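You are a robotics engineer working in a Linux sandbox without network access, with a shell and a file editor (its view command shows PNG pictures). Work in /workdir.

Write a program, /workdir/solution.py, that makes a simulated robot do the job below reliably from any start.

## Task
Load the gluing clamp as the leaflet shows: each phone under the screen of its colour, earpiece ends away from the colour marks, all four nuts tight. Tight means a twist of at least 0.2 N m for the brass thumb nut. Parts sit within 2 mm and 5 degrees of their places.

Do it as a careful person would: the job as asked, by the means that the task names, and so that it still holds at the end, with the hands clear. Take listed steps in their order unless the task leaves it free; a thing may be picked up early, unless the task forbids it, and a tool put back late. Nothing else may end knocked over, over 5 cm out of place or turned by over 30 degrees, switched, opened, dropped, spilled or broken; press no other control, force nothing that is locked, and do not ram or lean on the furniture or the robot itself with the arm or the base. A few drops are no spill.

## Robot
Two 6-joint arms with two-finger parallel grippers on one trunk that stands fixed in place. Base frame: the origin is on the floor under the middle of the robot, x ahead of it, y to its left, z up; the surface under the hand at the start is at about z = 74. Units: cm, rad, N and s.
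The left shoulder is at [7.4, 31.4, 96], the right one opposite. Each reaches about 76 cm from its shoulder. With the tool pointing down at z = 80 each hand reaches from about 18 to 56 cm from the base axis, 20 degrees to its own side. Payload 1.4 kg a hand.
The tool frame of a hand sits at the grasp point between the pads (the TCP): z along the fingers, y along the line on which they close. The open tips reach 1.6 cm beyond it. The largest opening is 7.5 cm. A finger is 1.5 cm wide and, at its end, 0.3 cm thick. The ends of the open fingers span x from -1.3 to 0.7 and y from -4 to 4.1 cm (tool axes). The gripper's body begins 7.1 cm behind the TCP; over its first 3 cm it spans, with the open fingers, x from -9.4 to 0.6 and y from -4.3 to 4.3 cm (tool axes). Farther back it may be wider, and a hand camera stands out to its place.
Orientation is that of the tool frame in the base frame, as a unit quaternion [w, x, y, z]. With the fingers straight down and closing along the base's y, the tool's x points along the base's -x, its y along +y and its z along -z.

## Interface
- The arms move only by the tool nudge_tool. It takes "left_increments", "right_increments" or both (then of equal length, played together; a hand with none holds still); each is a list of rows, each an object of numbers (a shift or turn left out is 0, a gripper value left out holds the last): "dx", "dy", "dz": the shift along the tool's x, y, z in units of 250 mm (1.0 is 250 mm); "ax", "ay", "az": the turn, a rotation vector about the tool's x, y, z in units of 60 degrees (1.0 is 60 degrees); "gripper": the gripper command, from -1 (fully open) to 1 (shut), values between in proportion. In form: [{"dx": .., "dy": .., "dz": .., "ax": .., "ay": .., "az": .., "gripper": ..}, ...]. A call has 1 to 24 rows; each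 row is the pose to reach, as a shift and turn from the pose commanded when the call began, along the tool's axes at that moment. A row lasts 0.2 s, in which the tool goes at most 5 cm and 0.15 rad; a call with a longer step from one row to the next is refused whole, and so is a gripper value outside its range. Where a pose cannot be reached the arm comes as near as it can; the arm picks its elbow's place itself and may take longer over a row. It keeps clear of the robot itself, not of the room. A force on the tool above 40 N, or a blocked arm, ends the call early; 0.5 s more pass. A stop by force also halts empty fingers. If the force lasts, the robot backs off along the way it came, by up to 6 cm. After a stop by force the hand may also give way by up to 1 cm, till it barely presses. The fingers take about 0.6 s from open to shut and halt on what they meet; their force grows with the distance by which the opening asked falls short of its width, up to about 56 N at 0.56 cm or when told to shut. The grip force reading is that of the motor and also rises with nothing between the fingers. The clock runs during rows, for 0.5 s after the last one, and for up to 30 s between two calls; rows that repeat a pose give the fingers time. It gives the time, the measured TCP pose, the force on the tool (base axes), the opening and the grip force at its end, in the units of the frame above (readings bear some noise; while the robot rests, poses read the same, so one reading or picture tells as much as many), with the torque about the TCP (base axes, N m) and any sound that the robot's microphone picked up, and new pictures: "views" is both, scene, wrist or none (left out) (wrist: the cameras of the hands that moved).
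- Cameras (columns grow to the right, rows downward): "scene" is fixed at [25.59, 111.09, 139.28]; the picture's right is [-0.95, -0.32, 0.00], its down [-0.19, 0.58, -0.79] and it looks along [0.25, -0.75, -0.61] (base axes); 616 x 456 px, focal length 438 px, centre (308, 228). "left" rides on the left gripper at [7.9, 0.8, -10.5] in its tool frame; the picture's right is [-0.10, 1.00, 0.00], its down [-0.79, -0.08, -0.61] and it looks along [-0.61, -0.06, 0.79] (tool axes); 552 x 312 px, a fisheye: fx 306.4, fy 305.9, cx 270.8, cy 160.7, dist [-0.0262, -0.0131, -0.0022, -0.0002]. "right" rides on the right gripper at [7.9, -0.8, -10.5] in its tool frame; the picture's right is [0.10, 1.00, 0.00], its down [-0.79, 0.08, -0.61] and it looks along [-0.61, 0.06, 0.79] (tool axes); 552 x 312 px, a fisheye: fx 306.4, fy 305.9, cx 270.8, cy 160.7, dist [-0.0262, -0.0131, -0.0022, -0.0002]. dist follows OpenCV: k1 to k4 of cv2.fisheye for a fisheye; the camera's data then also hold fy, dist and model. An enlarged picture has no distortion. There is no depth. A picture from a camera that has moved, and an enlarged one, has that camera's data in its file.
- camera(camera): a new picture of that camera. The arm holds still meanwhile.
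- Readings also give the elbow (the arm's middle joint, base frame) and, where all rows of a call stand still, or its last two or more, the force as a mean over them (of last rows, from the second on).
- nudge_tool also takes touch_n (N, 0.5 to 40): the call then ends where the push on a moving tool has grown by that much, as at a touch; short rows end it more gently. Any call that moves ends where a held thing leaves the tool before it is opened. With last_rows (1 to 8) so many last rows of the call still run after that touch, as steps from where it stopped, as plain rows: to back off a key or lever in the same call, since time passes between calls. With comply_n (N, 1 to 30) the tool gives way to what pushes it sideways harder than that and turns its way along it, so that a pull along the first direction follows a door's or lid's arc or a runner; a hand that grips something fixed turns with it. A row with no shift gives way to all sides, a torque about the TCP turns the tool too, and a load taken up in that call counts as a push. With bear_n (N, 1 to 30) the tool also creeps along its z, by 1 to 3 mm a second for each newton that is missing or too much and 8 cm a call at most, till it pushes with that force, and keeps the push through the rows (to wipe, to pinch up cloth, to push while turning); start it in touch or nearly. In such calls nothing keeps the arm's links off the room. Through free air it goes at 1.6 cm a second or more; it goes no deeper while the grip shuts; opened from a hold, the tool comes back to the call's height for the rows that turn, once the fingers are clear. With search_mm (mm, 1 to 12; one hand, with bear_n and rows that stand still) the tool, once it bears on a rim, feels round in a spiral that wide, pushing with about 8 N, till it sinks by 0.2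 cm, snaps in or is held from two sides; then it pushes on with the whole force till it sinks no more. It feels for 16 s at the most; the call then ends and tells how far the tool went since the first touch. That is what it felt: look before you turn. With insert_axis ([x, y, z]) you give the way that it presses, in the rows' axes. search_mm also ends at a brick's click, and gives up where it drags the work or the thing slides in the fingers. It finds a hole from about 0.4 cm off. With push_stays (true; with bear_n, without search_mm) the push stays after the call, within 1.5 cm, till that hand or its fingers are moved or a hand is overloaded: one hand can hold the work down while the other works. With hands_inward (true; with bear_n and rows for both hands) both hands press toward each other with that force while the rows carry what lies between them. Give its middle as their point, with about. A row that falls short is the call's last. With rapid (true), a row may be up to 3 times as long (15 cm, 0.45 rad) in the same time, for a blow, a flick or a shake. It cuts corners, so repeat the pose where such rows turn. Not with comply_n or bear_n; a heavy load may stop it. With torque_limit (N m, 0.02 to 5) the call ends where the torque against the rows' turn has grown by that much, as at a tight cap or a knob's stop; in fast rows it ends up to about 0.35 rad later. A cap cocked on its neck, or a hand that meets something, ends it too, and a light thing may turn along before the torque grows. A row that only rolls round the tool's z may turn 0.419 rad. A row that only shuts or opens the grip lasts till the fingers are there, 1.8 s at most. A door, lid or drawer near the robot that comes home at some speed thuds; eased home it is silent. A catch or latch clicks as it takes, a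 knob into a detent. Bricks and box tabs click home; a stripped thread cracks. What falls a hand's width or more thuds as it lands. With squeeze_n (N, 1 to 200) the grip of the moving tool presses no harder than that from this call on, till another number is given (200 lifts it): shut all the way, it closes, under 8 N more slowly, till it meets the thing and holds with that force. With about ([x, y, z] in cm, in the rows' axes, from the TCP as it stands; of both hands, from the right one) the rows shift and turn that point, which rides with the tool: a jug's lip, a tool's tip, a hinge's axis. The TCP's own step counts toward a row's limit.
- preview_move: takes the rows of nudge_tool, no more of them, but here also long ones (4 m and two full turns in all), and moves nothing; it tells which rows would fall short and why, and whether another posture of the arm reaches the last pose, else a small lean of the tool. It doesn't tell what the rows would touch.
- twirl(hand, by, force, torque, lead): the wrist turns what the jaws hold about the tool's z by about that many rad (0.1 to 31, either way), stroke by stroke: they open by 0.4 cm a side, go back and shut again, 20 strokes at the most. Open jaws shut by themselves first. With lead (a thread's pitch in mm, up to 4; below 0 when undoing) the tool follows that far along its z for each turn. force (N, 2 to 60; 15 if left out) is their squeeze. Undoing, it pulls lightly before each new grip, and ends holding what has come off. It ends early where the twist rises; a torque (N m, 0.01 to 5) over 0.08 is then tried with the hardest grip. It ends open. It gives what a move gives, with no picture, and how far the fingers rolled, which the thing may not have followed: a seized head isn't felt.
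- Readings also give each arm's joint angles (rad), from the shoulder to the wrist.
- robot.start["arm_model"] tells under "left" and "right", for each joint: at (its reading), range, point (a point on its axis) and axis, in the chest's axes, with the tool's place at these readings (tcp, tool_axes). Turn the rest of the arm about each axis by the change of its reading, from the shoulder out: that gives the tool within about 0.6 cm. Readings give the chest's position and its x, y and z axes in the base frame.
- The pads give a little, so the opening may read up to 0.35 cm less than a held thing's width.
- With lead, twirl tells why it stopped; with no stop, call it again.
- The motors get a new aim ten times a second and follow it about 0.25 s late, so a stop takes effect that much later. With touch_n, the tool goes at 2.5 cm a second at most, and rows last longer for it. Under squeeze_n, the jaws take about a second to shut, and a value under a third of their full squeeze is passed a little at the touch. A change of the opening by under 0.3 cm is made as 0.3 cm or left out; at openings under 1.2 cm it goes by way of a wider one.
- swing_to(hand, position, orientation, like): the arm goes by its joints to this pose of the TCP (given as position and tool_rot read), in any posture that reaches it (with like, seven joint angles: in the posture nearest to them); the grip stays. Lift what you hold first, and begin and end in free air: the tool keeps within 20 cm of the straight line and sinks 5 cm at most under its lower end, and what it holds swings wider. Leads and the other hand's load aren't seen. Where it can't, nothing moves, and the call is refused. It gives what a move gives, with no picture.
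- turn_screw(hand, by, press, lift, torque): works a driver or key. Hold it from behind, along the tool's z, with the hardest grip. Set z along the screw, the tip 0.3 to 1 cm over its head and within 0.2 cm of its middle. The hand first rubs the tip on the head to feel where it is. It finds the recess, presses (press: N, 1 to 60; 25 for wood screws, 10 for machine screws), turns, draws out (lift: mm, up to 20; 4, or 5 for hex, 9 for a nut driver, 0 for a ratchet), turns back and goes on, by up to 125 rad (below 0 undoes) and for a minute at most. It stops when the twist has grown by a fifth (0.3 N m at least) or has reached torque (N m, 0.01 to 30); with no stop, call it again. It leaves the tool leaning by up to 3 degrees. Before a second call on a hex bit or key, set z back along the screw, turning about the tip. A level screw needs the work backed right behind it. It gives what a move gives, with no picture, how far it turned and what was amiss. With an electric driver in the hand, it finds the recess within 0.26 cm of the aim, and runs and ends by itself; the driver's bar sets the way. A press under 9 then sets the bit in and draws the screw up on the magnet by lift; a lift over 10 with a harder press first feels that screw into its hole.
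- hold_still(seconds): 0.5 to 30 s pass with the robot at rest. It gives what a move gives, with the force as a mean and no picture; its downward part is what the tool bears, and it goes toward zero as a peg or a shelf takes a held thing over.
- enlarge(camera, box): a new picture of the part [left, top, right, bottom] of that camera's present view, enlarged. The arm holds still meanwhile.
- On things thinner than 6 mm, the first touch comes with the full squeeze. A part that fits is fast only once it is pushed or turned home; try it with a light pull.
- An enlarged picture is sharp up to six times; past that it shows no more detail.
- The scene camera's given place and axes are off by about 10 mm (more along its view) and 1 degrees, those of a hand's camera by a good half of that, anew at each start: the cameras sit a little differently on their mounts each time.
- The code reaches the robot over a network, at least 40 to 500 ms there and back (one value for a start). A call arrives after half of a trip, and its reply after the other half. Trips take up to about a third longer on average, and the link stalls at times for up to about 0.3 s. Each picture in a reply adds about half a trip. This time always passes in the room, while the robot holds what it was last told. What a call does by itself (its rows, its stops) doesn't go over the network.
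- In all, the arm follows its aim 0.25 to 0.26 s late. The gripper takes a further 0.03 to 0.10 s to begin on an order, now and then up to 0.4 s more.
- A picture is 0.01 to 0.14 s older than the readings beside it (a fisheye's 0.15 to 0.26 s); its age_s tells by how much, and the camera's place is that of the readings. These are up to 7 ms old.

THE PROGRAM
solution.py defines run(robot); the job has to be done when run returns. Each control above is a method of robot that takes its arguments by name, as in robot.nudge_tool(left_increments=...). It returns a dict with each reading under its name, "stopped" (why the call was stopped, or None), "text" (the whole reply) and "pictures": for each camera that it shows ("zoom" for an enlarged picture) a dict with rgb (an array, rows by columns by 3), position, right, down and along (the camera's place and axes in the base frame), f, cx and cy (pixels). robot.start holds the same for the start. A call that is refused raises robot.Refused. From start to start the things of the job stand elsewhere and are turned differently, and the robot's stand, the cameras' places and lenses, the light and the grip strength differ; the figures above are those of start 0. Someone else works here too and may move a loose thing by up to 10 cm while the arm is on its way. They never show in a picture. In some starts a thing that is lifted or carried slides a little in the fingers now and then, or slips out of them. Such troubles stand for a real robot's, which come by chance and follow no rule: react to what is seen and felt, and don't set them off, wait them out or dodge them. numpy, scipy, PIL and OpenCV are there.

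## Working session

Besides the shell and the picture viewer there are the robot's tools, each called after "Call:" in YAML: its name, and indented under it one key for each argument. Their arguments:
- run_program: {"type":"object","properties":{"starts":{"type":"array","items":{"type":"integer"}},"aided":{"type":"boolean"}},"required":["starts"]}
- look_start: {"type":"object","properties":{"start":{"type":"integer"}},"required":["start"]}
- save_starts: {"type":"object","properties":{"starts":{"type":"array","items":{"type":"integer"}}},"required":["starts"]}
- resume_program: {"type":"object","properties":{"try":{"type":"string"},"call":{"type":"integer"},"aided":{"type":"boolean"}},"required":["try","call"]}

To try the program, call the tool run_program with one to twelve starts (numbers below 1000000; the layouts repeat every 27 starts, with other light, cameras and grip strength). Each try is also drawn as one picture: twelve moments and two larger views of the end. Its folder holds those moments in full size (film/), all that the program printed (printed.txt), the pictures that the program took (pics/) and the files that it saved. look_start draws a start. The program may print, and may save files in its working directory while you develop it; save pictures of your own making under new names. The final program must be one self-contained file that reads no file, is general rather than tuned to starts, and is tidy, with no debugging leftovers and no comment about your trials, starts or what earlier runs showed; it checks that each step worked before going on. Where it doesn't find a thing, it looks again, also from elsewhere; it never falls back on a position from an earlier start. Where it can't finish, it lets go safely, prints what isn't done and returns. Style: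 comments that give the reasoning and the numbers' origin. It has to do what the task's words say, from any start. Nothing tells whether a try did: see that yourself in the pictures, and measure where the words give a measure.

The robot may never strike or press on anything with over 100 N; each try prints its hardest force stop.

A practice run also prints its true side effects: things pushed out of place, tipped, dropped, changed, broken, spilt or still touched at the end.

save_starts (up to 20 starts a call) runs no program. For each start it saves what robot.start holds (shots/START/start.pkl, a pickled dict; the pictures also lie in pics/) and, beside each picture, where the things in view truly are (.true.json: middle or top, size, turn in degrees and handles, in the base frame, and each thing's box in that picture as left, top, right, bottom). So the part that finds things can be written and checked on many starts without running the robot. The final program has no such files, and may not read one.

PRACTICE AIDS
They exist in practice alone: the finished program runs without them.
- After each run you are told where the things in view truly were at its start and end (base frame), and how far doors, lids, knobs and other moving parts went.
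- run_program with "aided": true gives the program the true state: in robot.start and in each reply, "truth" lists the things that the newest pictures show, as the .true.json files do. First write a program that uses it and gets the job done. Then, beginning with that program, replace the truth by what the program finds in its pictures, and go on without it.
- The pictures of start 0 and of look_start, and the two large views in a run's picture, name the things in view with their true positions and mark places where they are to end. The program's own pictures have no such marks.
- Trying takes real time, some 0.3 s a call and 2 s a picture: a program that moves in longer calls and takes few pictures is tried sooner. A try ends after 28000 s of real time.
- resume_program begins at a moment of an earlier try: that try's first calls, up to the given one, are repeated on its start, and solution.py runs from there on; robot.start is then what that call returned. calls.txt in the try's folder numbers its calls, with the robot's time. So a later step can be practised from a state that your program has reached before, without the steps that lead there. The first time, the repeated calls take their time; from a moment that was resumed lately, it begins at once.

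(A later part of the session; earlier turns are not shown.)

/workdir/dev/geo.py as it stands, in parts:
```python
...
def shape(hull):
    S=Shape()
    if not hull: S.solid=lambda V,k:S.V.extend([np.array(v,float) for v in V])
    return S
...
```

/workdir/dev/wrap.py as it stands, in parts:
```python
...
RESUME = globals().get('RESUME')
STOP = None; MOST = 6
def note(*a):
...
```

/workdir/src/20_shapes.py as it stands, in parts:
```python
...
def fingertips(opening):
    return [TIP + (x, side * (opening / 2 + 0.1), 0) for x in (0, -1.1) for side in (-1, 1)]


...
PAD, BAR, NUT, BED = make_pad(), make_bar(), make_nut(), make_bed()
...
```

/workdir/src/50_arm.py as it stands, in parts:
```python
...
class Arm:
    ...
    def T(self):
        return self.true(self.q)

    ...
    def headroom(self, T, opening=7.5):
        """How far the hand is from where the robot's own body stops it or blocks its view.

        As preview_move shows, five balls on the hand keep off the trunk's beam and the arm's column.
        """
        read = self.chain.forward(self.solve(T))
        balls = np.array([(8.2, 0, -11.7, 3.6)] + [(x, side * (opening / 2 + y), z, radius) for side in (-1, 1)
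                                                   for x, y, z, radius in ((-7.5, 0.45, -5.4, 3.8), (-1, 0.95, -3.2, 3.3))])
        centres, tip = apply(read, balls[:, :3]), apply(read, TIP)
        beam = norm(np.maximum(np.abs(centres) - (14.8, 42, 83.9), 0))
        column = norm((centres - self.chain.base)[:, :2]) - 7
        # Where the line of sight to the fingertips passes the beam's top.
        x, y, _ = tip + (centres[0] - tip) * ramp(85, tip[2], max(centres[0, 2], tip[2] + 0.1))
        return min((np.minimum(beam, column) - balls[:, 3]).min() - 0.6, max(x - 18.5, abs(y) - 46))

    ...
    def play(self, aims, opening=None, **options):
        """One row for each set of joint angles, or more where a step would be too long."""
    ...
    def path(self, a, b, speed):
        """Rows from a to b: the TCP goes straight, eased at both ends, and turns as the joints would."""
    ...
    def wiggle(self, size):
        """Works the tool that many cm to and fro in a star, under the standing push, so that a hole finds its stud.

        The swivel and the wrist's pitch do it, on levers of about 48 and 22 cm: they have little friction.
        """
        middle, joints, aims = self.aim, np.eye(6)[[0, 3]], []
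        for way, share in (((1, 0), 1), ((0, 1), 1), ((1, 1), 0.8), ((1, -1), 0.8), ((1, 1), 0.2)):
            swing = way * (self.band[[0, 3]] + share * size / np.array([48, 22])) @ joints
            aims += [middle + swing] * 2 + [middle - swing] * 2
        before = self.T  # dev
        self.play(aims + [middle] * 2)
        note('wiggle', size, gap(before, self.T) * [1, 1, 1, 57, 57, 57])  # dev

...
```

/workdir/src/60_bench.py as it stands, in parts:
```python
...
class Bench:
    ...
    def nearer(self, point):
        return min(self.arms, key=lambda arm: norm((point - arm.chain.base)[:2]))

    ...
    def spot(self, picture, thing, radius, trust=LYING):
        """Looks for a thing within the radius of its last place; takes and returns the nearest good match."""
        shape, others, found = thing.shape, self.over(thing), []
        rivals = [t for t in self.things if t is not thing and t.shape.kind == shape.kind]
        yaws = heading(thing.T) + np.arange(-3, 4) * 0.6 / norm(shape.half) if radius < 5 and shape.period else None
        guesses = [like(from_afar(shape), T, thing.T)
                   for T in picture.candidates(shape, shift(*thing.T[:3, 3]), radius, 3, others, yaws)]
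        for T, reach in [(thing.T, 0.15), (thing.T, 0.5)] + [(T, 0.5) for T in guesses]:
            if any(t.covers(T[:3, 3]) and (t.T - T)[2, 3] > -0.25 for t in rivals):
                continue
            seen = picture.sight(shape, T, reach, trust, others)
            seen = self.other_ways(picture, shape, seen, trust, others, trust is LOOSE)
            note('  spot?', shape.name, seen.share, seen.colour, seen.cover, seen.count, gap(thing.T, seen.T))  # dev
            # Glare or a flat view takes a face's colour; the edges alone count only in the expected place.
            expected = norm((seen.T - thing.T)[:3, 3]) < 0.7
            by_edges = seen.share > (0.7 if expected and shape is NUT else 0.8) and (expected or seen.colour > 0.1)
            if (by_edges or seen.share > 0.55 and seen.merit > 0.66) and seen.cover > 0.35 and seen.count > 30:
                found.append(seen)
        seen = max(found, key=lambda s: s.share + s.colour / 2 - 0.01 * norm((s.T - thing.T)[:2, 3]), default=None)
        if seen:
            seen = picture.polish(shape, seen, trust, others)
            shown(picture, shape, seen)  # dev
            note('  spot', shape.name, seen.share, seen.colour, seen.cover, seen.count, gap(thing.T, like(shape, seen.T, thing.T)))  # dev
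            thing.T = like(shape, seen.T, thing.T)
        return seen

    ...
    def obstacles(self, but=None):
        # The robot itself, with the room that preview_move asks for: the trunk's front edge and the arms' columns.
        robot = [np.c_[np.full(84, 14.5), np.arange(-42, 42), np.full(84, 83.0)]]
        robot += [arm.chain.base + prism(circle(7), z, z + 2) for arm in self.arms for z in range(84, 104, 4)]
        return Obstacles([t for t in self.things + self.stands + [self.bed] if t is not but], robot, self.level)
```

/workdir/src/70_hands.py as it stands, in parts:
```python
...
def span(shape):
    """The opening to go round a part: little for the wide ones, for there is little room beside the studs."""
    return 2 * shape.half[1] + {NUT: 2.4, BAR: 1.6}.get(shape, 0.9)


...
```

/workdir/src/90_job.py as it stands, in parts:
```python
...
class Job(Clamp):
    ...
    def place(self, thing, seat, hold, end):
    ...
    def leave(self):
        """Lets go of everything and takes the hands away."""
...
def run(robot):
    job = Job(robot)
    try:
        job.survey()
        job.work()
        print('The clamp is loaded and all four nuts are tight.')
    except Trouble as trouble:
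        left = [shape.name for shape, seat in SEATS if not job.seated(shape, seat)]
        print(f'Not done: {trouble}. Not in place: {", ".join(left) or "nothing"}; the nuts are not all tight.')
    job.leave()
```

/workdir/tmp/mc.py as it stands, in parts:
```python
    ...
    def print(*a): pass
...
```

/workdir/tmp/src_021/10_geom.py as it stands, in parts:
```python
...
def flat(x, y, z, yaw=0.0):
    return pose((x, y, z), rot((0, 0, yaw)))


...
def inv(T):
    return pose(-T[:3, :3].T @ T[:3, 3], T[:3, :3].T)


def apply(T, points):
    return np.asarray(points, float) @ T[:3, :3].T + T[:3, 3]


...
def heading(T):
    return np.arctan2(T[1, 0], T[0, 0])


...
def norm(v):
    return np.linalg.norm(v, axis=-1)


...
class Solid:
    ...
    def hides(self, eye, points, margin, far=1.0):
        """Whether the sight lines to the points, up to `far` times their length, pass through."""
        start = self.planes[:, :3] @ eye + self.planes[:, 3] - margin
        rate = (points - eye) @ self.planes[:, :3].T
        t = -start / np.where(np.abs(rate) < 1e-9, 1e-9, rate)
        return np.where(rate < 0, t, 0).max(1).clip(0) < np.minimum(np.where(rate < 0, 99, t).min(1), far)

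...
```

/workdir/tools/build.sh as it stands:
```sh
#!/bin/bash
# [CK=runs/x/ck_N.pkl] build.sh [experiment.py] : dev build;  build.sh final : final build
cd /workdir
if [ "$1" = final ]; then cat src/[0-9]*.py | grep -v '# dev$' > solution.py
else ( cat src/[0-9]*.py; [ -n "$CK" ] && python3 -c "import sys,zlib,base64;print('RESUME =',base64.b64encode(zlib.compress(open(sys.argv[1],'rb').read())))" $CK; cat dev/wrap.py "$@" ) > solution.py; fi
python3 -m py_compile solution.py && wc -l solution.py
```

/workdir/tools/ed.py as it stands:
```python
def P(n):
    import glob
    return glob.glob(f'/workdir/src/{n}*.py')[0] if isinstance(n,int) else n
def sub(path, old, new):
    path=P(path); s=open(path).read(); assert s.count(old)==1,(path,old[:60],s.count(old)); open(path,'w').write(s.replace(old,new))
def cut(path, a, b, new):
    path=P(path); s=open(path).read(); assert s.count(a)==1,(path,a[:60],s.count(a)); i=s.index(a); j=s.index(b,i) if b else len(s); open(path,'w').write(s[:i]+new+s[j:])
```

```bash
cd /workdir && python3 - <<'EOF'
import sys
sys.path.insert(0,'tools')
from ed import *
sub(60, """            # Glare or a flat view takes a face's colour; the edges alone count only in the expected place.
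            expected = norm((seen.T - thing.T)[:3, 3]) < 0.7
            by_edges = seen.share > (0.7 if expected and shape is NUT else 0.8) and (expected or seen.colour > 0.1)
            if (by_edges or seen.share > 0.55 and seen.merit > 0.66) and seen.cover > 0.35 and seen.count > 30:
                found.append(seen)
""", """            good = seen.merit > 0.66 or seen.share > 0.8 and seen.colour > 0.1
            if norm((seen.T - thing.T)[:3, 3]) < 0.7:
                # Glare or a flat view takes a face's colour, so in the expected place the edges count for more.
                good |= seen.share + seen.colour / 2 > 0.9 or seen.share > (0.7 if shape is NUT else 0.8)
            if good and seen.share > 0.55 and seen.cover > 0.35 and seen.count > 30:
                found.append(seen)
""")
sub(50, """        self.play(aims + [middle] * 2)
""", """        # At full stretch a swing may fall short.
        with suppress(Short):
            self.play(aims + [middle] * 2)
""")
EOF
sed -n 80,151p src/10_geom.py; sed -n 1,76p src/20_shapes.py; sed -n 93,103p src/20_shapes.py; sed -n 122,224p src/20_shapes.py
```

```text
    return v / np.maximum(norm(v), 1e-12)[..., None]


def ramp(x, zero, one):
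    return np.clip((x - zero) / (one - zero), 0, 1)


def grid(u0, u1, v0, v1, step):
    """Cell centres that fill a rectangle."""
    u, v = [np.linspace(a, b, 2 * max(1, round(abs(b - a) / step)) + 1)[1::2] for a, b in ((u0, u1), (v0, v1))]
    return np.stack(np.meshgrid(u, v), -1).reshape(-1, 2)


def frame(a, b, width, step):
    """Points in a band of that width outside the rectangle of half sides a and b."""
    sides = [grid(-a, a, b, b + width, step), grid(a, a + width, -b, b, step)]
    return np.vstack(sides + [-s for s in sides])


def circle(radius, n=24, centre=(0, 0)):
    t = np.arange(n) * 2 * np.pi / n
    return radius * np.c_[np.cos(t), np.sin(t)] + centre


def prism(outline, z0, z1):
    return [(u, v, z) for u, v in outline for z in (z0, z1)]


CORNERS = [(su, sv) for su in (-1, 1) for sv in (-1, 1)]


def rounded(a, b, r=0.0):
    arc = np.linspace(0, np.pi / 2, 4 if r else 1)
    return [(su * (a - r + r * np.cos(t)), sv * (b - r + r * np.sin(t))) for su, sv in CORNERS for t in arc]


class Solid:
    """A convex body: it has an outline, and it hides what lies behind it."""

    def __init__(self, vertices, tint=None, room=np.inf):
        self.vertices, self.tint, self.room = np.array(vertices, float), tint, room
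        hull = ConvexHull(self.vertices)
        self.faces = hull.equations
        self.planes = np.unique(self.faces.round(6), axis=0)
        self.edges = np.array([(tri[k - 1], tri[k - 2], f, other[k])
                               for f, (tri, other) in enumerate(zip(hull.simplices, hull.neighbors))
                               for k in range(3)
                               if other[k] > f and self.faces[f, :3] @ self.faces[other[k], :3] < 1 - 1e-6])

    def outline(self, eye):
        """Ends and outward directions of the edges between faces turned to and from the eye."""
        front = self.faces[:, :3] @ eye + self.faces[:, 3] > 0
        a, b, f, g = self.edges[front[self.edges[:, 2]] != front[self.edges[:, 3]]].T
        return self.vertices[a], self.vertices[b], self.faces[f, :3] + self.faces[g, :3]

    def creases(self, eye):
        """The same for the square edges between two faces that are both turned to the eye."""
        front = self.faces[:, :3] @ eye + self.faces[:, 3] > 0.5
        f, g = self.edges[:, 2:].T
        a, b, f, g = self.edges[front[f] & front[g] & ((self.faces[f] * self.faces[g])[:, :3].sum(1) < 0.1)].T
        return self.vertices[a], self.vertices[b], self.faces[f, :3] - self.faces[g, :3]

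    def hides(self, eye, points, margin, far=1.0):
        """Whether the sight lines to the points, up to `far` times their length, pass through."""
        start = self.planes[:, :3] @ eye + self.planes[:, 3] - margin
        rate = (points - eye) @ self.planes[:, :3].T
        t = -start / np.where(np.abs(rate) < 1e-9, 1e-9, rate)
        return np.where(rate < 0, t, 0).max(1).clip(0) < np.minimum(np.where(rate < 0, 99, t).min(1), far)

    def clearance(self, points):
        """A lower bound of each point's distance; below 0 inside."""
        return (points @ self.planes[:, :3].T + self.planes[:, 3]).max(1)


# ---------------------------------------------------------------- the parts

class Shape:
    """What a thing looks like. Its origin is the middle of its top face, u runs along it, w up."""

    def __init__(self, name, half, thick, period=2 * np.pi):
        self.name, self.half, self.thick, self.period = name, np.array(half), thick, period
        self.kind = name.split()[-1]
        # Height of the top face over the table as laid out: the mat is 0.4 thick, a screen's stand 0.85.
        self.top = thick + (1.25 if self.kind == 'screen' else 0.4)
        self.solids, self.lines, self.patches = [], [], []
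        a, b = half
        skin = circle(a, 16) if period == 0 else np.vstack([frame(a - 0.1, b - 0.1, 0.2, 0.5), grid(-a, a, -b, b, 1.0)])
        self.skin = np.c_[skin, np.zeros(len(skin))]

    def solid(self, vertices, tint=None, room=np.inf):
        """`room` is how far an edge is from the next one that it could be taken for."""
        self.solids.append(Solid(vertices, tint, room))

    def line(self, a, b, outward, tint, room=np.inf):
        """A printed edge, with more of the tint on its inner side."""
        self.lines.append((np.array(a, float), np.array(b, float), np.array(outward, float), tint, room))

    def rectangle(self, u0, u1, v0, v1, tint, room=np.inf, trim=0.1, w=0.02):
        for u, out in ((u0, -1), (u1, 1)):
            self.line((u, v0 + trim, w), (u, v1 - trim, w), (out, 0, 0), tint, room)
        for v, out in ((v0, -1), (v1, 1)):
            self.line((u0 + trim, v, w), (u1 - trim, v, w), (0, out, 0), tint, room)

    def ring(self, centre, radius, tint, room=np.inf, w=0.0):
        for d in circle(1, 12):
            middle, side = np.r_[centre + radius * d, w], 0.24 * radius * np.array([-d[1], d[0], 0])
            self.line(middle - side, middle + side, (*d, 0), tint, room)

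    def patch(self, colour, weight, points):
        """Points that show the colour class, or with a weight below 0 do not."""
        self.patches.append((colour, weight, np.c_[points, np.zeros(len(points))]))

    def edge_points(self, eye, step, blur):
        """Points along the edges that the eye sees, with direction, outward direction and tint."""
        edges = [(*line[:4], -1) for line in self.lines if line[4] > blur]
        for i, solid in enumerate(self.solids):
            if solid.tint and solid.room > blur:
                edges += [(*edge, solid.tint, i) for edge in zip(*solid.outline(eye))]
        if self.kind in ('pad', 'platen', 'nut') and blur < 0.2:
            edges += [(*edge, 'any', 0) for edge in zip(*self.solids[0].creases(eye))]
        a, b, out, tint, owner = map(np.array, zip(*edges))
        count = np.floor(norm(b - a) / step + 0.7).astype(int)
        e = np.repeat(np.arange(len(a)), count)
        t = (np.arange(len(e)) - np.repeat(np.cumsum(count) - count, count) + 0.5) / count[e]
        points, keep = a[e] + t[:, None] * (b - a)[e], np.ones(len(e), bool)
        # An outline in front of another solid of the same thing has no contrast, so it goes too.
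        far = np.where(owner[e] < 0, 0.985, 9.0)
        for i, solid in enumerate(self.solids):
            keep &= ~solid.hides(eye, points, 0.02, far) | (owner[e] == i)
        e = e[keep]
        return points[keep], unit(b - a)[e], out[e], tint[e]


# All sizes below are in cm and were measured in enlarged pictures of the parts.
COLOURS = ('white', 'gold', 'blue')
PHONE_HALF = {'white': (5.8, 2.8), 'gold': (6.2, 2.95), 'blue': (6.6, 3.1)}
NEST_V = {'white': 8.4, 'gold': 0.0, 'blue': -8.4}
STUD_U, STUD_V, STUD_TOP = 3.6, 13.3, 5.1
FACE = 0.35  # tool x of the fingers' side that faces the camera; the tip ends 1.3 behind it
TIP = np.array([0.15, 0, 1.8])  # the point between the fingers that meets a table first, in the tool frame
RIM_TINT = {'white': 'light', 'gold': 'gold', 'blue': 'blue'}


def own_colour(shape, colour, points, weight):
    for other, cast in (('gold', 'warm'), ('blue', 'cool')):
        shape.patch(cast, weight if other == colour else -0.6 * weight, points)


        shape.rectangle(inset - a, a - inset, inset - b, b - inset, tint, 0.19, 0.2)
    shape.patch('black', 1.0, grid(*battery, 0.3))
    shape.patch('black', -0.4, grid(*chip, 0.3))
    shape.patch('black', -0.3, grid(*strip, 0.3))
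    shape.patch('black', -0.3, frame(a + 0.2, b + 0.2, 0.5, 0.3))
    shape.patch('gold', 1.0, grid(*strip, 0.3))
    shape.patch('gold', -1.0, grid(*battery, 0.3))
    own_colour(shape, colour, frame(a - 0.2, b - 0.2, 0.16, 0.3), 0.8)
    return shape



def make_slab(name, a, b, thick, corner, colour, tint):
    shape = Shape(name, (a, b), thick, np.pi)
    shape.solid(prism(rounded(a, b, corner), -thick, 0), tint)
    shape.patch(colour, 0.5, grid(-a, a, -b, b, 0.3))
    shape.patch(colour, 0.5, frame(a - 0.8, b - 0.8, 0.6, 0.3))
    shape.patch(colour, -1.0, frame(a + 0.3, b + 0.3, 0.7, 0.3))
    return shape


def make_pad(width=5.2):
    """In a grip the foam narrows, along its whole length, to the fingers' opening."""
    return make_slab('pad', 5.6, width / 2, 0.8, 0.4, 'orange', 'orange')


def make_bar():
    """It is 2.2 wide, but its rounded edges make it look 0.03 narrower."""
    shape = make_slab('bar', 14.5, 1.085, 1.0, 0.25, 'red', 'red')
    for end in (-1, 1):
        shape.ring((end * STUD_V, 0), 0.475, 'any', 0.4)
        shape.line((end * 14.5, -0.8, 0.02), (end * 14.5, 0.8, 0.02), (end, 0, 0), 'any')
        shape.patch('red', -0.3, grid(end * 14.9, end * 15.9, -1.1, 1.1, 0.3))
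        shape.patch('red', 0.3, grid(end * 11.5, end * 14.3, -0.9, 0.9, 0.3))
    return shape


def make_nut():
    shape = Shape('nut', (1.3, 1.3), 1.4, 0)
    shape.solid(prism(circle(1.3), -0.9, 0), 'any')
    shape.solid(prism(circle(0.8), -1.4, -0.9))
    shape.ring((0, 0), 0.42, 'any', 0.4)
    shape.patch('brass', 1.0, np.vstack([circle(r) for r in (0.65, 0.9, 1.15)]))
    shape.patch('brass', -1.0, np.vstack([circle(r) for r in (2.0, 2.3)]))
    return shape


def make_bed():
    """u points away from the colour marks."""
    shape = Shape('bed', (8.25, 14.5), 1.4)
    shape.rectangle(-8.25, 8.25, -14.5, 14.5, 'steel', 0.6, 0.8, 0)
    stop = [(0, 0), (0.5, 0), (0.5, 0.4), (0.15, 0.4), (0, 0.25)]
    stops, around = [], []
    for colour, v in NEST_V.items():
        a, b = np.array(PHONE_HALF[colour]) + 0.04
        for su, sv in CORNERS:
            shape.solid([(su * (a + d), v + sv * (b + s), z) for d, z in stop for s in (-1.3, 0.5)], 'dark')
            shape.solid([(su * (a + s), v + sv * (b + d), z) for d, z in stop for s in (-1.3, 0)], 'dark')
            stops += [(su * (a + 0.25), v + sv * (b - s)) for s in (-0.25, 0.2, 0.6, 1.0)]
            stops += [(su * (a - s), v + sv * (b + 0.25)) for s in (0.2, 0.6, 1.0)]
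            around += [(su * (a + 0.3), v + sv * (b - 2.0)), (su * (a - 2.1), v + sv * (b + 0.7))]
        shape.rectangle(-8.1, -7.5, v - 1.4, v + 1.4, RIM_TINT[colour], trim=0.05, w=0)
        if colour != 'white':
            shape.patch(colour, 0.3, grid(-8.0, -7.6, v - 1.2, v + 1.2, 0.3))
            shape.patch(colour, -0.3, grid(7.6, 8.0, v - 1.2, v + 1.2, 0.3))
    for su, sv in CORNERS:
        centre = (su * STUD_U, sv * STUD_V)
        shape.solid(prism(circle(0.4, 24, centre), 0, STUD_TOP - 0.24)
                    + [(*p, STUD_TOP) for p in circle(0.23, 24, centre)], 'any')
        shape.skin = np.vstack([shape.skin] + [(*p, w) for p in circle(0.4, 8, centre) for w in (1, 2, 3, 4, STUD_TOP)])
    shape.skin = np.vstack([shape.skin, np.c_[stops, np.full(len(stops), 0.4)]])
    shape.patch('dim', 1.0, stops)
    shape.patch('dim', -1.0, around)
    shape.patch('mat', -0.4, frame(7.0, 12.8, 1.0, 0.5))
    shape.patch('mat', 0.4, grid(-10.5, -9.0, -14, 14, 0.5))
    return shape


def make_fingers(opening):
    """Both fingers in the tool frame: bodies that hide and collide, and the outline of the tips."""
    shape = Shape('fingers', (0, 0), 0)
    for side in (-1, 1):
        def at(x, y, z):
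            return np.array((FACE + x, side * (opening / 2 + y), z))
        near, outer, far = at(0, 0, 1.6), at(0, 0.283, 1.6), at(-1.29, -0.02, 1.45)
        for a, b, out in ((near, outer, (0, 0, 1)), (near, far, (0, -side, 0)),
                          (far, at(-3.9, 0.11, -1.5), (0, -side, 0)), (outer, at(0, 0.6, -0.2), (0, side, 0))):
            shape.line(a + 0.08 * (b - a), b - 0.08 * (b - a), out, 'dark')
    return shape


@lru_cache(64)
def finger_bodies(opening):
    tip = [(0, 0, 1.6), (0, 0.3, 1.6), (-1.3, 0, 1.5), (-1.3, 0.3, 1.5)]
    neck = [(0, 0, -0.5), (0, 0.7, -0.5), (-3.1, 0, -0.5), (-3.1, 0.5, -0.5)]
    root = [(0, 0, -7), (0, 3.3, -7), (-8.7, 0, -7), (-8.7, 1.5, -7)]
    bodies = [Solid([(FACE + x, side * (opening / 2 + y), z) for x, y, z in part])
              for side in (-1, 1) for part in (tip + neck, neck + root)]
    return bodies + [Solid(prism([(x, y) for x in (0.6, -9.4) for y in (-4.6, 4.6)], -12, -6.3))]


def fingertips(opening):
    return [TIP + (x, side * (opening / 2 + 0.1), 0) for x in (0, -1.1) for side in (-1, 1)]


# The camera is a cube of 2.3 cm on a strut; 0.4 cm is added for its mount's play.
CAMERA_BODY = Solid([(x, y, z) for x, z in ((8.9, -9.3), (10.8, -11.7), (8.4, -13.6), (0, -13.6), (0, -11.5))
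                     for y in (-2.4, 2.4)])
PHONE = {colour: make_phone(colour) for colour in COLOURS}
SCREEN = {colour: make_screen(colour) for colour in COLOURS}
PLATEN = make_slab('platen', 5.7, 2.75, 0.8, 0.27, 'black', 'black')
PAD, BAR, NUT, BED = make_pad(), make_bar(), make_nut(), make_bed()
STAND = Shape('stand', (4.35, 2.05), 0.85)  # 0.35 larger all round, as its place is known only from its screen's
COUNT = {**dict.fromkeys([*PHONE.values(), *SCREEN.values()], 1), PAD: 3, PLATEN: 3, BAR: 2, NUT: 4}
```

```bash
cd /workdir && cat src/30_vision.py; cat src/[0-9]*.py | grep -v '# dev$' | awk 'length>120{print NR": "length": "$0}'
```

```text
# ---------------------------------------------------------------- seeing

def luminance(c):
    return c @ np.array([0.3, 0.5, 0.2], np.float32)


# How much of a tint a colour has; an edge of that tint has more of it inside than outside.
TINTS = {
    'dark': lambda c: -luminance(c),
    'light': luminance,
    'black': lambda c: 0.5 * c.min(-1) - 1.5 * c.max(-1),
    'blue': lambda c: c[..., 2] - c[..., 0],
    'gold': lambda c: c[..., 0] - c[..., 2],
    'red': lambda c: c[..., 0] - 1.5 * c[..., 1],
    'orange': lambda c: np.minimum(c[..., 0] - c[..., 1], 3 * (c[..., 1] - c[..., 2])),
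    'steel': lambda c: 2 * (c[..., 2] - c[..., 1]) + 0.5 * np.minimum(c[..., 1] - c[..., 0], 0),
}


def mat_colour(pictures):
    """The mat is the greenest of the large, bright, pale areas; it serves as the white balance."""
    c = np.vstack([p.rgb[::3, ::3].reshape(-1, 3) for p in pictures]).astype(float) + 1
    c = c[(c[:, 1] > 80) & (c.min(1) > 0.65 * c.max(1))]
    green = c[:, 1] / c[:, ::2].max(1)
    low, high = np.percentile(green, (70, 95))
    return np.median(c[(green >= low) & (green <= high)], axis=0)


def colour_classes(rgb, mat):
    """Soft memberships, 0 to 1, by hue, saturation and brightness beside the mat's."""
    balanced = (rgb * (np.array([0.89, 1.0, 0.89]) / mat)).astype(np.float32)
    hue, sat, value = cv2.split(cv2.cvtColor(balanced, cv2.COLOR_RGB2HSV))

    def hues(low, high, soft=5):
        return ramp(np.abs(wrap(hue - (low + high) / 2, 360)), (high - low + soft) / 2, (high - low - soft) / 2)
    lit = ramp(value, 0.12, 0.22)
    # Blur thins a phone's rim, but leaves it a cast of over 0.11 where it is gold or blue.
    cast = (balanced[..., 2] - balanced[..., 0]) / (balanced[..., 2] + balanced[..., 0] + 0.02)
    return {
        'warm': ramp(cast, -0.04, -0.1),
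        'cool': ramp(cast, 0.05, 0.11),
        'black': ramp(value, 0.52, 0.34) * ramp(sat * value, 0.24, 0.14),
        'dim': ramp(value / cv2.blur(value, (21, 21)).clip(0.05), 0.9, 0.65),
        'mat': ramp(balanced[..., 1] / balanced[..., ::2].mean(2).clip(0.01), 1.04, 1.09) * ramp(sat, 0.45, 0.3) * lit,
        'red': hues(-25, 5) * ramp(sat, 0.2, 0.35) * lit,
        'orange': hues(6, 25) * ramp(sat, 0.4, 0.55) * lit,
        'gold': hues(21, 60) * ramp(sat, 0.22, 0.38) * lit,
        'blue': hues(195, 245) * ramp(sat, 0.35, 0.5) * lit,
        'brass': np.maximum(hues(30, 72) * ramp(sat, 0.25, 0.4) * lit, ramp(value, 1.35, 1.5)),
    }


class Sighting:
    """A fitted pose with its covariance, and the share and number of edge points that agree."""

    def __init__(self, T, spread, share=0.0, count=0):
        self.T, self.spread, self.share, self.count = T, spread, share, count
        self.colour = self.cover = self.merit = 0.0


class Picture:
    """A hand camera's picture. T is the camera's pose; `hand` lists (solid, pose) in the way."""

    def __init__(self, data, T=np.eye(4), mat=None, hand=()):
        self.rgb, self.T, self.mat, self.hand = np.asarray(data['rgb']), T, mat, list(hand)
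        self.f = np.array([data['f'], data.get('fy') or data['f']], float)
        self.centre = np.array([data['cx'], data['cy']], float)
        self.lens = np.r_[data['dist'][::-1], 1] if data.get('model') == 'fisheye' else None
        self.smooth = cv2.GaussianBlur(self.rgb.astype(np.float32), (0, 0), 0.7)

    def pixel(self, points):
        X = apply(inv(self.T), points)
        if self.lens is None:
            return X[..., :2] / np.maximum(X[..., 2:], 1e-3) * self.f + self.centre
        r = np.maximum(norm(X[..., :2]), 1e-9)
        angle = np.minimum(np.arctan2(r, X[..., 2]), 1.4)
        return X[..., :2] * (angle * np.polyval(self.lens, angle ** 2) / r)[..., None] * self.f + self.centre

    def ray(self, pixels):
        d = (pixels - self.centre) / self.f
        if self.lens is not None:
            angle = r = np.maximum(norm(d), 1e-9)
            for _ in range(10):
                angle = r / np.polyval(self.lens, angle ** 2)
            d = d * (np.tan(angle) / r)[..., None]
        return unit(np.c_[d, np.ones(len(d))]) @ self.T[:3, :3].T

    def ground(self, pixel, z):
        eye, ray = self.T[:3, 3], self.ray(np.array([pixel], float))[0]
        return eye + ray * (z - eye[2]) / min(ray[2], -0.3)

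    def colours(self, pixels):
        """Pixel i covers i to i + 1 in the cameras' data, hence the half."""
        at = (pixels - 0.5).astype(np.float32)
        return cv2.remap(self.smooth, at[..., 0], at[..., 1], cv2.INTER_CUBIC, borderMode=cv2.BORDER_REPLICATE)

    def shows(self, points, others=()):
        pixels = self.pixel(points)
        seen = (pixels > 3).all(1) & (pixels < np.array(self.rgb.shape[1::-1]) - 4).all(1)
        for bodies, margin in ((self.hand, 0.15), (others, 0.06)):
            for solid, T in bodies:
                back = inv(T)
                seen[seen] = ~solid.hides(apply(back, self.T[:3, 3]), apply(back, points[seen]), margin, 0.99)
        return seen

    def edges(self, shape, T, reach, others):
        """For each model edge point, the sight line to the best edge within `reach` rad across it."""
        eye = self.T[:3, 3]
        distance = norm(T[:3, 3] - eye)
        step = np.clip(min(6 * distance / self.f[0], 0.1 * shape.half[0]), 0.08, 0.3)
        blur = distance * max(3 / self.f[0], 1.5 * reach)
        points, along, out, tint = shape.edge_points(apply(inv(T), eye), step, blur)
        seen = self.shows(apply(T, points), others)
        if seen.sum() < 8:
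            return None
        points, along, out, tint = points[seen], along[seen], out[seen], tint[seen]
        X, d = apply(T, points), along @ T[:3, :3].T
        across = unit(np.cross(X - eye, d))
        across *= np.sign((across * (out @ T[:3, :3].T)).sum(1))[:, None]
        at = self.pixel(X)
        tangent = unit(self.pixel(X + 1e-3 * d) - at)
        normal = tangent[:, ::-1] * (-1, 1)
        gain = ((self.pixel(X + 1e-4 * norm(X - eye)[:, None] * across) - at) * normal).sum(1) / 1e-4
        normal *= np.sign(gain)[:, None]
        width = np.clip(reach * np.median(np.abs(gain)), 2, 45)
        offsets = np.arange(-int(width) - 3, int(width) + 4.0)
        profile = np.mean([self.colours((at + s * tangent)[:, None] + offsets[:, None] * normal[:, None])
                           for s in (-1.2, 0, 1.2)], axis=0)
        change = norm(profile[:, 2:] - profile[:, :-2])
        contrast = change.copy()
        for name in set(tint) - {'any'}:
            amount = TINTS[name](profile[tint == name])
            contrast[tint == name] = amount[:, :-2] - amount[:, 2:]
        contrast, middle, offsets = contrast[:, 1:-1], change[:, 1:-1], offsets[2:-2]
        # An edge is a peak of colour change with the right sense, above the grain of 4 grey levels.
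        peak = (middle >= change[:, :-2]) & (middle > change[:, 2:]) & (contrast > np.maximum(4, 0.2 * middle))
        merit = peak * np.sqrt(np.abs(contrast)) * np.exp(-0.5 * (offsets / width) ** 2)
        i, j = np.arange(len(at)), merit.argmax(1)
        a, b, c = change[i, j], change[i, j + 1], change[i, j + 2]
        offset = offsets[j] + np.clip(0.5 * (a - c) / np.minimum(a - 2 * b + c, -1e-6), -0.5, 0.5)
        weight = (merit[i, j] > 0) * np.clip(contrast[i, j] / 15, 0, 1)
        return points, along, self.ray(at + offset[:, None] * normal), np.abs(gain), weight

    def colour_score(self, shape, T, others):
        """Agreement of the patches with their colour classes, -1 to 1, and the share of them in view."""
        total, weights, cover = 0.0, 1e-9, []
        for colour, weight, points in shape.patches:
            points = apply(T, points)
            seen = self.shows(points, others)
            cover.append(seen.mean())
            if seen.any() and colour != 'dim':
                member = colour_classes(self.colours(self.pixel(points[seen])[None]), self.mat)[colour]
                total += weight * seen.mean() * (2 * member.mean() - 1)
                weights += abs(weight) * seen.mean()
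        return total / weights, np.mean(cover)

    def right_way_round(self, shape, T, others):
        """Above 0 where a screen's slot and button are at the ends where the pose has them, below 0 if swapped."""
        a, b = shape.half
        u, v = np.meshgrid(np.linspace(0.78 * a, 0.98 * a, 20), np.linspace(-0.6 * b, 0.6 * b, 45))
        slot = np.hypot(u - 0.886 * a, (np.abs(v) - 0.24 * b).clip(0))
        ring = np.hypot(u - 0.879 * a, v) - 0.15 * b
        score = 0.0
        for end in (-1, 1):
            points = apply(T, np.stack([end * u, v, 0 * u], -1))
            if self.shows(points.reshape(-1, 3), others).all():
                colours = self.colours(self.pixel(points))
                # The edges across the screen drop out with the median along them.
                ink = norm(colours - np.median(colours, axis=0)).astype(np.float32)
                fits = [cv2.matchTemplate(ink, np.exp(-(d[2:-2, 2:-2] / 0.12) ** 2).astype(np.float32),
                                          cv2.TM_CCOEFF_NORMED).max() for d in (slot, ring)]
                score += end * (fits[0] - fits[1])
        return score

    def sight(self, shape, T, reach, trust, others=()):
        found = fit([self], shape, T, reach, trust, others)
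        found.colour, found.cover = self.colour_score(shape, found.T, others)
        found.merit = (found.share + found.colour) / 2
        return found

    def polish(self, shape, seen, trust, others=()):
        """Parallel edges let a fit catch on the wrong ones, so a poor one is tried again from round about."""
        along = unit((seen.T - self.T)[:3, 3])
        for d in (0.4 * along, 0.25 * unit(np.cross(along, UP)), 0.2 * UP):
            for sense in (1, -1) if seen.share < 0.82 else ():
                other = self.sight(shape, shift(*sense * d) @ seen.T, 0.2, trust, others)
                seen = other if other.share > seen.share + 0.03 else seen
        return seen

    def candidates(self, shape, plane, radius, most, others=(), yaws=None):
        """Poses in a plane where the shape's colour patches match best, best first."""
        cell, size = 0.3, norm(shape.half) + 1.7
        k, n = int(size / cell) + 1, int((radius + size) / cell) + 1
        axis = np.arange(-n, n + 1) * cell
        points = apply(plane, np.stack(np.meshgrid(axis, axis, 0), -1).reshape(-1, 3))
        seen = self.shows(points, others).reshape(len(axis), -1)
        classes = colour_classes(self.colours(self.pixel(points).reshape(len(axis), -1, 2)), self.mat)
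        maps = {colour: ((2 * classes[colour] - 1) * seen).astype(np.float32) for colour, _, _ in shape.patches}
        if yaws is None:
            # Steps that move the far corner by about 0.6 cm.
            yaws = np.linspace(0, shape.period, int(shape.period * size / 0.7) + 1, endpoint=False)
        scores = np.zeros((len(yaws), 2 * (n - k) + 1, 2 * (n - k) + 1), np.float32)
        for score, yaw in zip(scores, yaws):
            kernels = {colour: np.zeros((2 * k + 1, 2 * k + 1), np.float32) for colour in maps}
            for colour, weight, spots in shape.patches:
                column, row = (np.round(apply(turn(z=yaw), spots)[:, :2] / cell).astype(int) + k).T
                np.add.at(kernels[colour], (row, column), weight / len(spots))
            for colour in maps:
                score += cv2.matchTemplate(maps[colour], kernels[colour], cv2.TM_CCORR)
        best, which = scores.max(0) / sum(abs(w) for _, w, _ in shape.patches), scores.argmax(0)
        found = []
        while len(found) < most and best.max() > 0.3:
            row, column = map(int, np.unravel_index(best.argmax(), best.shape))
            found.append(plane @ flat(axis[column + k], axis[row + k], 0, yaws[which[row, column]]))
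            cv2.circle(best, (column, row), int(min(2.5, 1.6 * shape.half.min()) / cell), -1, -1)
        return found


def fit(pictures, shape, T, reach, trust, others=()):
    """Moves the pose T till the shape's edges lie on those in the pictures.

    `reach` is how far off they may be at first, in cm. `trust` is the guess's spread: sideways and
    in height in cm, in slope and in heading in rad.
    """
    guess, prior = T, np.diag(np.repeat(trust, (2, 1, 2, 1)) ** -2.0)
    angle = reach / norm(T[:3, 3] - pictures[0].T[:3, 3])
    while True:
        found = [(p, p.edges(shape, T, angle, others)) for p in pictures]
        found = [(np.tile(p.T[:3, 3], (len(e[0]), 1)), *e) for p, e in found if e]
        if not found:
            return Sighting(guess, np.linalg.inv(prior))
        eye, points, along, rays, gain, weight = map(np.concatenate, zip(*found))
        for i in range(6):
            X = apply(T, points)
            normal = unit(np.cross(rays, along @ T[:3, :3].T)) * (gain / norm(X - eye))[:, None]
            error = (normal * (X - eye)).sum(1)
            J = np.c_[normal, np.cross(X - T[:3, 3], normal)]
            # Points that disagree lose their say as the limit, in pixels, shrinks.
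            limit = np.maximum(0.6 * 0.7 ** i * angle * gain, 0.6)
            w = weight / (1 + (error / limit) ** 2) ** 2 / (2 * limit) ** 2
            spread = np.linalg.inv(J.T @ (J * w[:, None]) + prior)
            T = moved(T, -spread @ (J.T @ (w * error) + prior @ gap(guess, T)))
        if angle < 0.005:
            good = (weight > 0) & (np.abs(error) < np.maximum(1.0, 0.025 * gain / norm(X - eye)))
            return Sighting(T, spread, good.mean(), good.sum())
        angle /= 2
762: 124:                                                    for x, y, z, radius in ((-7.5, 0.45, -5.4, 3.8), (-1, 0.95, -3.2, 3.3))])
1069: 122:                     keep[keep] = ~other.solids[0].hides(apply(inv(seat), eye), apply(inv(seat), points[keep]), 0.06, 0.99)
1529: 121:                 ground = max(apply(start, shape.solids[0].vertices)[:, 2].min() - 0.5 * (shape is NUT), self.level - 0.1)
2054: 123:         arm, obstacles, start = self.nearer(thing.T[:3, 3]), self.obstacles(thing), flat(*thing.T[:3, 3], heading(thing.T))
```

```bash
cd /workdir && grep -h END runs/028_start*/notes.txt; for s in 0 2 3 4 6 7 8 9 10 11 12 13; do stat -c '%y %n' runs/028_start$s/notes.txt; done; python3 - <<'EOF'
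import sys
sys.path.insert(0,'tools')
from ed import *
sub(50, """        balls = np.array([(8.2, 0, -11.7, 3.6)] + [(x, side * (opening / 2 + y), z, radius) for side in (-1, 1)
                                                   for x, y, z, radius in ((-7.5, 0.45, -5.4, 3.8), (-1, 0.95, -3.2, 3.3))])
""", """        fingers = [(x, side * (opening / 2 + y), z, radius) for side in (-1, 1)
                   for x, y, z, radius in ((-7.5, 0.45, -5.4, 3.8), (-1, 0.95, -3.2, 3.3))]
        balls = np.array([(8.2, 0, -11.7, 3.6)] + fingers)
""")
sub(60, """                    keep[keep] = ~other.solids[0].hides(apply(inv(seat), eye), apply(inv(seat), points[keep]), 0.06, 0.99)
""", """                    back = inv(seat)
                    keep[keep] = ~other.solids[0].hides(apply(back, eye), apply(back, points[keep]), 0.06, 0.99)
""")
sub(70, """                ground = max(apply(start, shape.solids[0].vertices)[:, 2].min() - 0.5 * (shape is NUT), self.level - 0.1)
                if apply(start @ hold, fingertips(span(shape)))[:, 2].min() < ground - 0.3:
""", """                ground = apply(start, shape.solids[0].vertices)[:, 2].min() - 0.5 * (shape is NUT)
                if apply(start @ hold, fingertips(span(shape)))[:, 2].min() < max(ground, self.level - 0.1) - 0.3:
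""")
sub(90, """        arm, obstacles, start = self.nearer(thing.T[:3, 3]), self.obstacles(thing), flat(*thing.T[:3, 3], heading(thing.T))
""", """        arm, obstacles = self.nearer(thing.T[:3, 3]), self.obstacles(thing)
        start = flat(*thing.T[:3, 3], heading(thing.T))
""")
sub(90, """        print(f'Not done: {trouble}. Not in place: {", ".join(left) or "nothing"}; the nuts are not all tight.')
    job.leave()
""", """        print(f'Not done: {trouble}. Not in place: {", ".join(left) or "nothing"}; the nuts are not all tight.')
    finally:
        job.leave()
""")
s=open('src/10_geom.py').read()
open('src/10_geom.py','w').write('''"""Loads the gluing clamp in the leaflet's order: phones, screens, pads, platens, bars and thumb nuts.

The arms are soft and their readings are off by degrees, while a nest leaves half a millimetre of play.
So the hand cameras fit edge models of the parts, and each part is landed by what one picture shows of
both the part and the bed. The left arm loads the bed; the right one hands over what lies too far off.
Lengths are in cm, angles in rad, and poses are 4 x 4 matrices.
"""
'''+s)
EOF
head -12 src/10_geom.py; tools/build.sh; timeout 550 python3 tmp/plan.py q 0 3 12 2>&1 | tail -30
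```

```text
[1480 2699] END real 4687 cpu 244
[1533 2884] END real 4870 cpu 251
[1696 3585] END real 5780 cpu 253
[1454 2520] END real 3843 cpu 312
[1472 2640] END real 4727 cpu 258
[2006 3447] END real 5890 cpu 291
[936 1739] END real 2794 cpu 262
[1635 3208] END real 5301 cpu 247
[1690 2923] END real 4831 cpu 283
[1521 2878] END real 4831 cpu 240
[1554 2868] END real 4845 cpu 234
[1552 2779] END real 4813 cpu 237
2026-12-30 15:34:15.726910210 +0000 runs/028_start0/notes.txt
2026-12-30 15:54:39.294968704 +0000 runs/028_start2/notes.txt
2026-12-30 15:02:42.954819723 +0000 runs/028_start3/notes.txt
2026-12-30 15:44:48.534940462 +0000 runs/028_start4/notes.txt
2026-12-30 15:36:39.466917081 +0000 runs/028_start6/notes.txt
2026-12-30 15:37:21.370919085 +0000 runs/028_start7/notes.txt
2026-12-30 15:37:32.018919594 +0000 runs/028_start8/notes.txt
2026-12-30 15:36:59.586918043 +0000 runs/028_start9/notes.txt
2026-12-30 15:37:17.894918918 +0000 runs/028_start10/notes.txt
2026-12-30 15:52:46.920281245 +0000 runs/028_start11/notes.txt
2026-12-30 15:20:32.366870848 +0000 runs/028_start12/notes.txt
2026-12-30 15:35:37.914914139 +0000 runs/028_start13/notes.txt
"""Loads the gluing clamp in the leaflet's order: phones, screens, pads, platens, bars and thumb nuts.

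The arms are soft and their readings are off by degrees, while a nest leaves half a millimetre of play.
So the hand cameras fit edge models of the parts, and each part is landed by what one picture shows of
both the part and the bed. The left arm loads the bed; the right one hands over what lies too far off.
Lengths are in cm, angles in rad, and poses are 4 x 4 matrices.
"""
from contextlib import suppress
from functools import lru_cache

import cv2
import numpy as np
2386 solution.py
RAKE right platen [ 60.0 -12.2  75.2] -66.00 by [-5.5 -2.4  0.0  0.0  0.0  0.0] from [-0.0  4.0 -0.6] 7 29.00  4s
RELAY right platen [ 54.5 -14.6  75.2] to [37.1 -1.0 76.0] 180.00 hold [ 1.2 -0.0  1.0] 0.00  5s
far bar 0.09 1.00  5s
RELAY left nut [27.0 28.5 75.4] to [38.2 20.0 75.8] -97.50 hold [0.6 0.0 0.6] 50.00  6s
STROKE [ -3.6 -13.3   5.7] -12.62 8.00 [ 85.9 -85.9]  6s
STROKE [ 3.6 13.3  5.7] -12.62 8.00 [ 85.9 -85.9]  7s
STROKE [  3.6 -13.3   5.7] -10.06 29.00 [ 64.5 -64.5]  7s
STROKE [-3.6 13.3  5.7] -12.71 0.00 [ 85.9 -85.9]  7s
== start 12 [61.7 15.0] [('bar', array([49.5, 15.0]), 90), ('bar', array([44.9, 15.0]), 90)] []
PLAN blue phone [47.1 58.2 75.0] to [ 0.0 -8.4  0.6] hold [0.3 0.0 1.0] 34.00 roll 0.00  0s
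RELAY right blue screen [ 47.1 -15.0  75.5] to [47.1 -6.0 75.5] 0.00 hold [-1.2  0.0  1.5] 0.00  1s
PLAN blue screen [47.1 -6.0 75.5] to [ 0.0 -8.4  0.9] hold [-0.2  0.0  1.3] 34.00 roll 0.00  1s
RELAY right gold screen [ 47.1 -24.0  75.5] to [47.1 -6.0 75.5] 0.00 hold [-1.2  0.0  1.5] 0.00  2s
  look pad
RAKE left pad [65.8 59.9 75.2] -41.00 by [-6.9 -6.0  0.0  0.0  0.0 33.4] from [ 0.0  3.9 -0.6] 11 49.00  4s
PLAN pad [58.9 53.9 75.2] to [ 0.0 -8.4  1.7] hold [-0.2  0.0  0.8] 34.00 roll 0.00  4s
RELAY right platen [63.3 -6.0 75.2] to [47.1 -6.0 76.0] -30.00 hold [-1.7  0.0  0.8] 34.00  5s
RELAY right platen [ 66.1 -14.4  75.2] to [47.1 -6.0 76.0] 180.00 hold [ 1.7 -0.0  0.8] 34.00  6s
RELAY right platen [ 54.4 -31.9  75.2] to [47.1 -6.0 76.0] 0.00 hold [-1.7  0.0  1.0] 0.00  6s
PLAN platen [47.1 -6.0 76.0] to [ 0.0 -8.4  2.5] hold [-0.7  0.0  0.8] 34.00 roll 0.00  6s
PLAN bar [49.5 15.0 75.4] to [-3.6  0.0  3.5] hold [-1.4  0.0  0.8] 23.00 roll 4.00  8s
far bar None None  8s
  drawn
PLAN bar [44.9 15.0 75.4] to [3.6 0.0 3.5] hold [-0.3  0.0  0.7] 29.00 roll 7.00  8s
PLAN nut [38.2  5.8 75.8] to [  3.6 -13.3   5.7] hold [-1.1 -0.3  0.4] 39.00 roll 0.00  10s
RELAY left nut [38.2 28.2 75.4] to [43.3 21.7 75.8] -12.49 hold [-0.2  0.0  0.8] 10.00  11s
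STROKE [ -3.6 -13.3   5.7] -8.59 34.00 [ 50.1 -50.1]  11s
STROKE [  3.6 -13.3   5.7] -5.88 47.00 [ 35.8 -35.8]  11s
STROKE [-3.6 13.3  5.7] -12.65 0.00 [ 85.9 -85.9]  11s
STROKE [ 3.6 13.3  5.7] -10.45 23.00 [ 64.5 -64.5]  11s
```

```bash
cd /workdir && tools/build.sh && cat src/[0-9]*.py | grep -v '# dev$' | awk 'length>120{print NR": "length}'; grep -n "tipped in the fingers\|def keep_bed\|def aside\|At full stretch\|finally" src/*.py; tail -5 solution.py; ls runs | tail -3; timeout 500 python3 tmp/mc.py 0 12 2>&1 | tail -14
```

```text
2386 solution.py
src/50_arm.py:296:        # At full stretch a swing may fall short.
src/70_hands.py:82:def aside(shape, miss):
src/70_hands.py:249:        finally:
src/70_hands.py:340:                raise Trouble(f'the {thing.shape.name} has tipped in the fingers')
src/90_job.py:146:    def keep_bed(self, known):
src/90_job.py:315:    finally:
    LOG = Log(robot); t = time.time(); c = time.process_time()
    try: (globals().get('experiment') or real_run)(LOG)
    except Exception as e: traceback.print_exc(file=NOTES); print('CRASH', repr(e))
    finally:
        note('END real %.0f cpu %.0f' % (time.time() - t, time.process_time() - c)); LOG.save()
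028_start7
028_start8
028_start9
0 [51.7 15.0] ok 5s 
1 [51.7 25.0] ok 5s RAKE left pad [58.0 69.0 75.0] -35.0 43.0
2 [56.7 30.0] ok 9s rl | RAKE right platen [ 65.0 -12.0  75.0] 90.0 39.0
3 [56.7 30.0] ok 7s RAKE left pad [63.0 69.0 75.0] 167.0 49.0 | RAKE left pad [56.0 77.0 75.0] -179.0 49.0
4 [46.7 25.0] ok 4s 
5 [57.9 19.7] ok 17s rl | RAKE left pad [65.0 65.0 75.0] -63.0 55.0 | RAKE right platen [ 65.0 -25.0  75.0] -95.0 34.0
6 [56.7 25.0] ok 6s RAKE left pad [59.0 67.0 75.0] 126.0 43.0
7 [57.9  9.7] ok 15s RAKE left pad [71.0 43.0 75.0] -40.0 43.0
8 [46.7 25.0] ok 5s rl
9 [56.7 25.0] ok 4s 
10 [56.7 30.0] ok 8s rl | RAKE left pad [58.0 73.0 75.0] -42.0 49.0
11 [46.7 15.0] ok 4s 
```

```bash
cd /workdir && sed -i 's/MOST = 6/MOST = 10/' dev/wrap.py && tools/build.sh
```

```text
2386 solution.py
```

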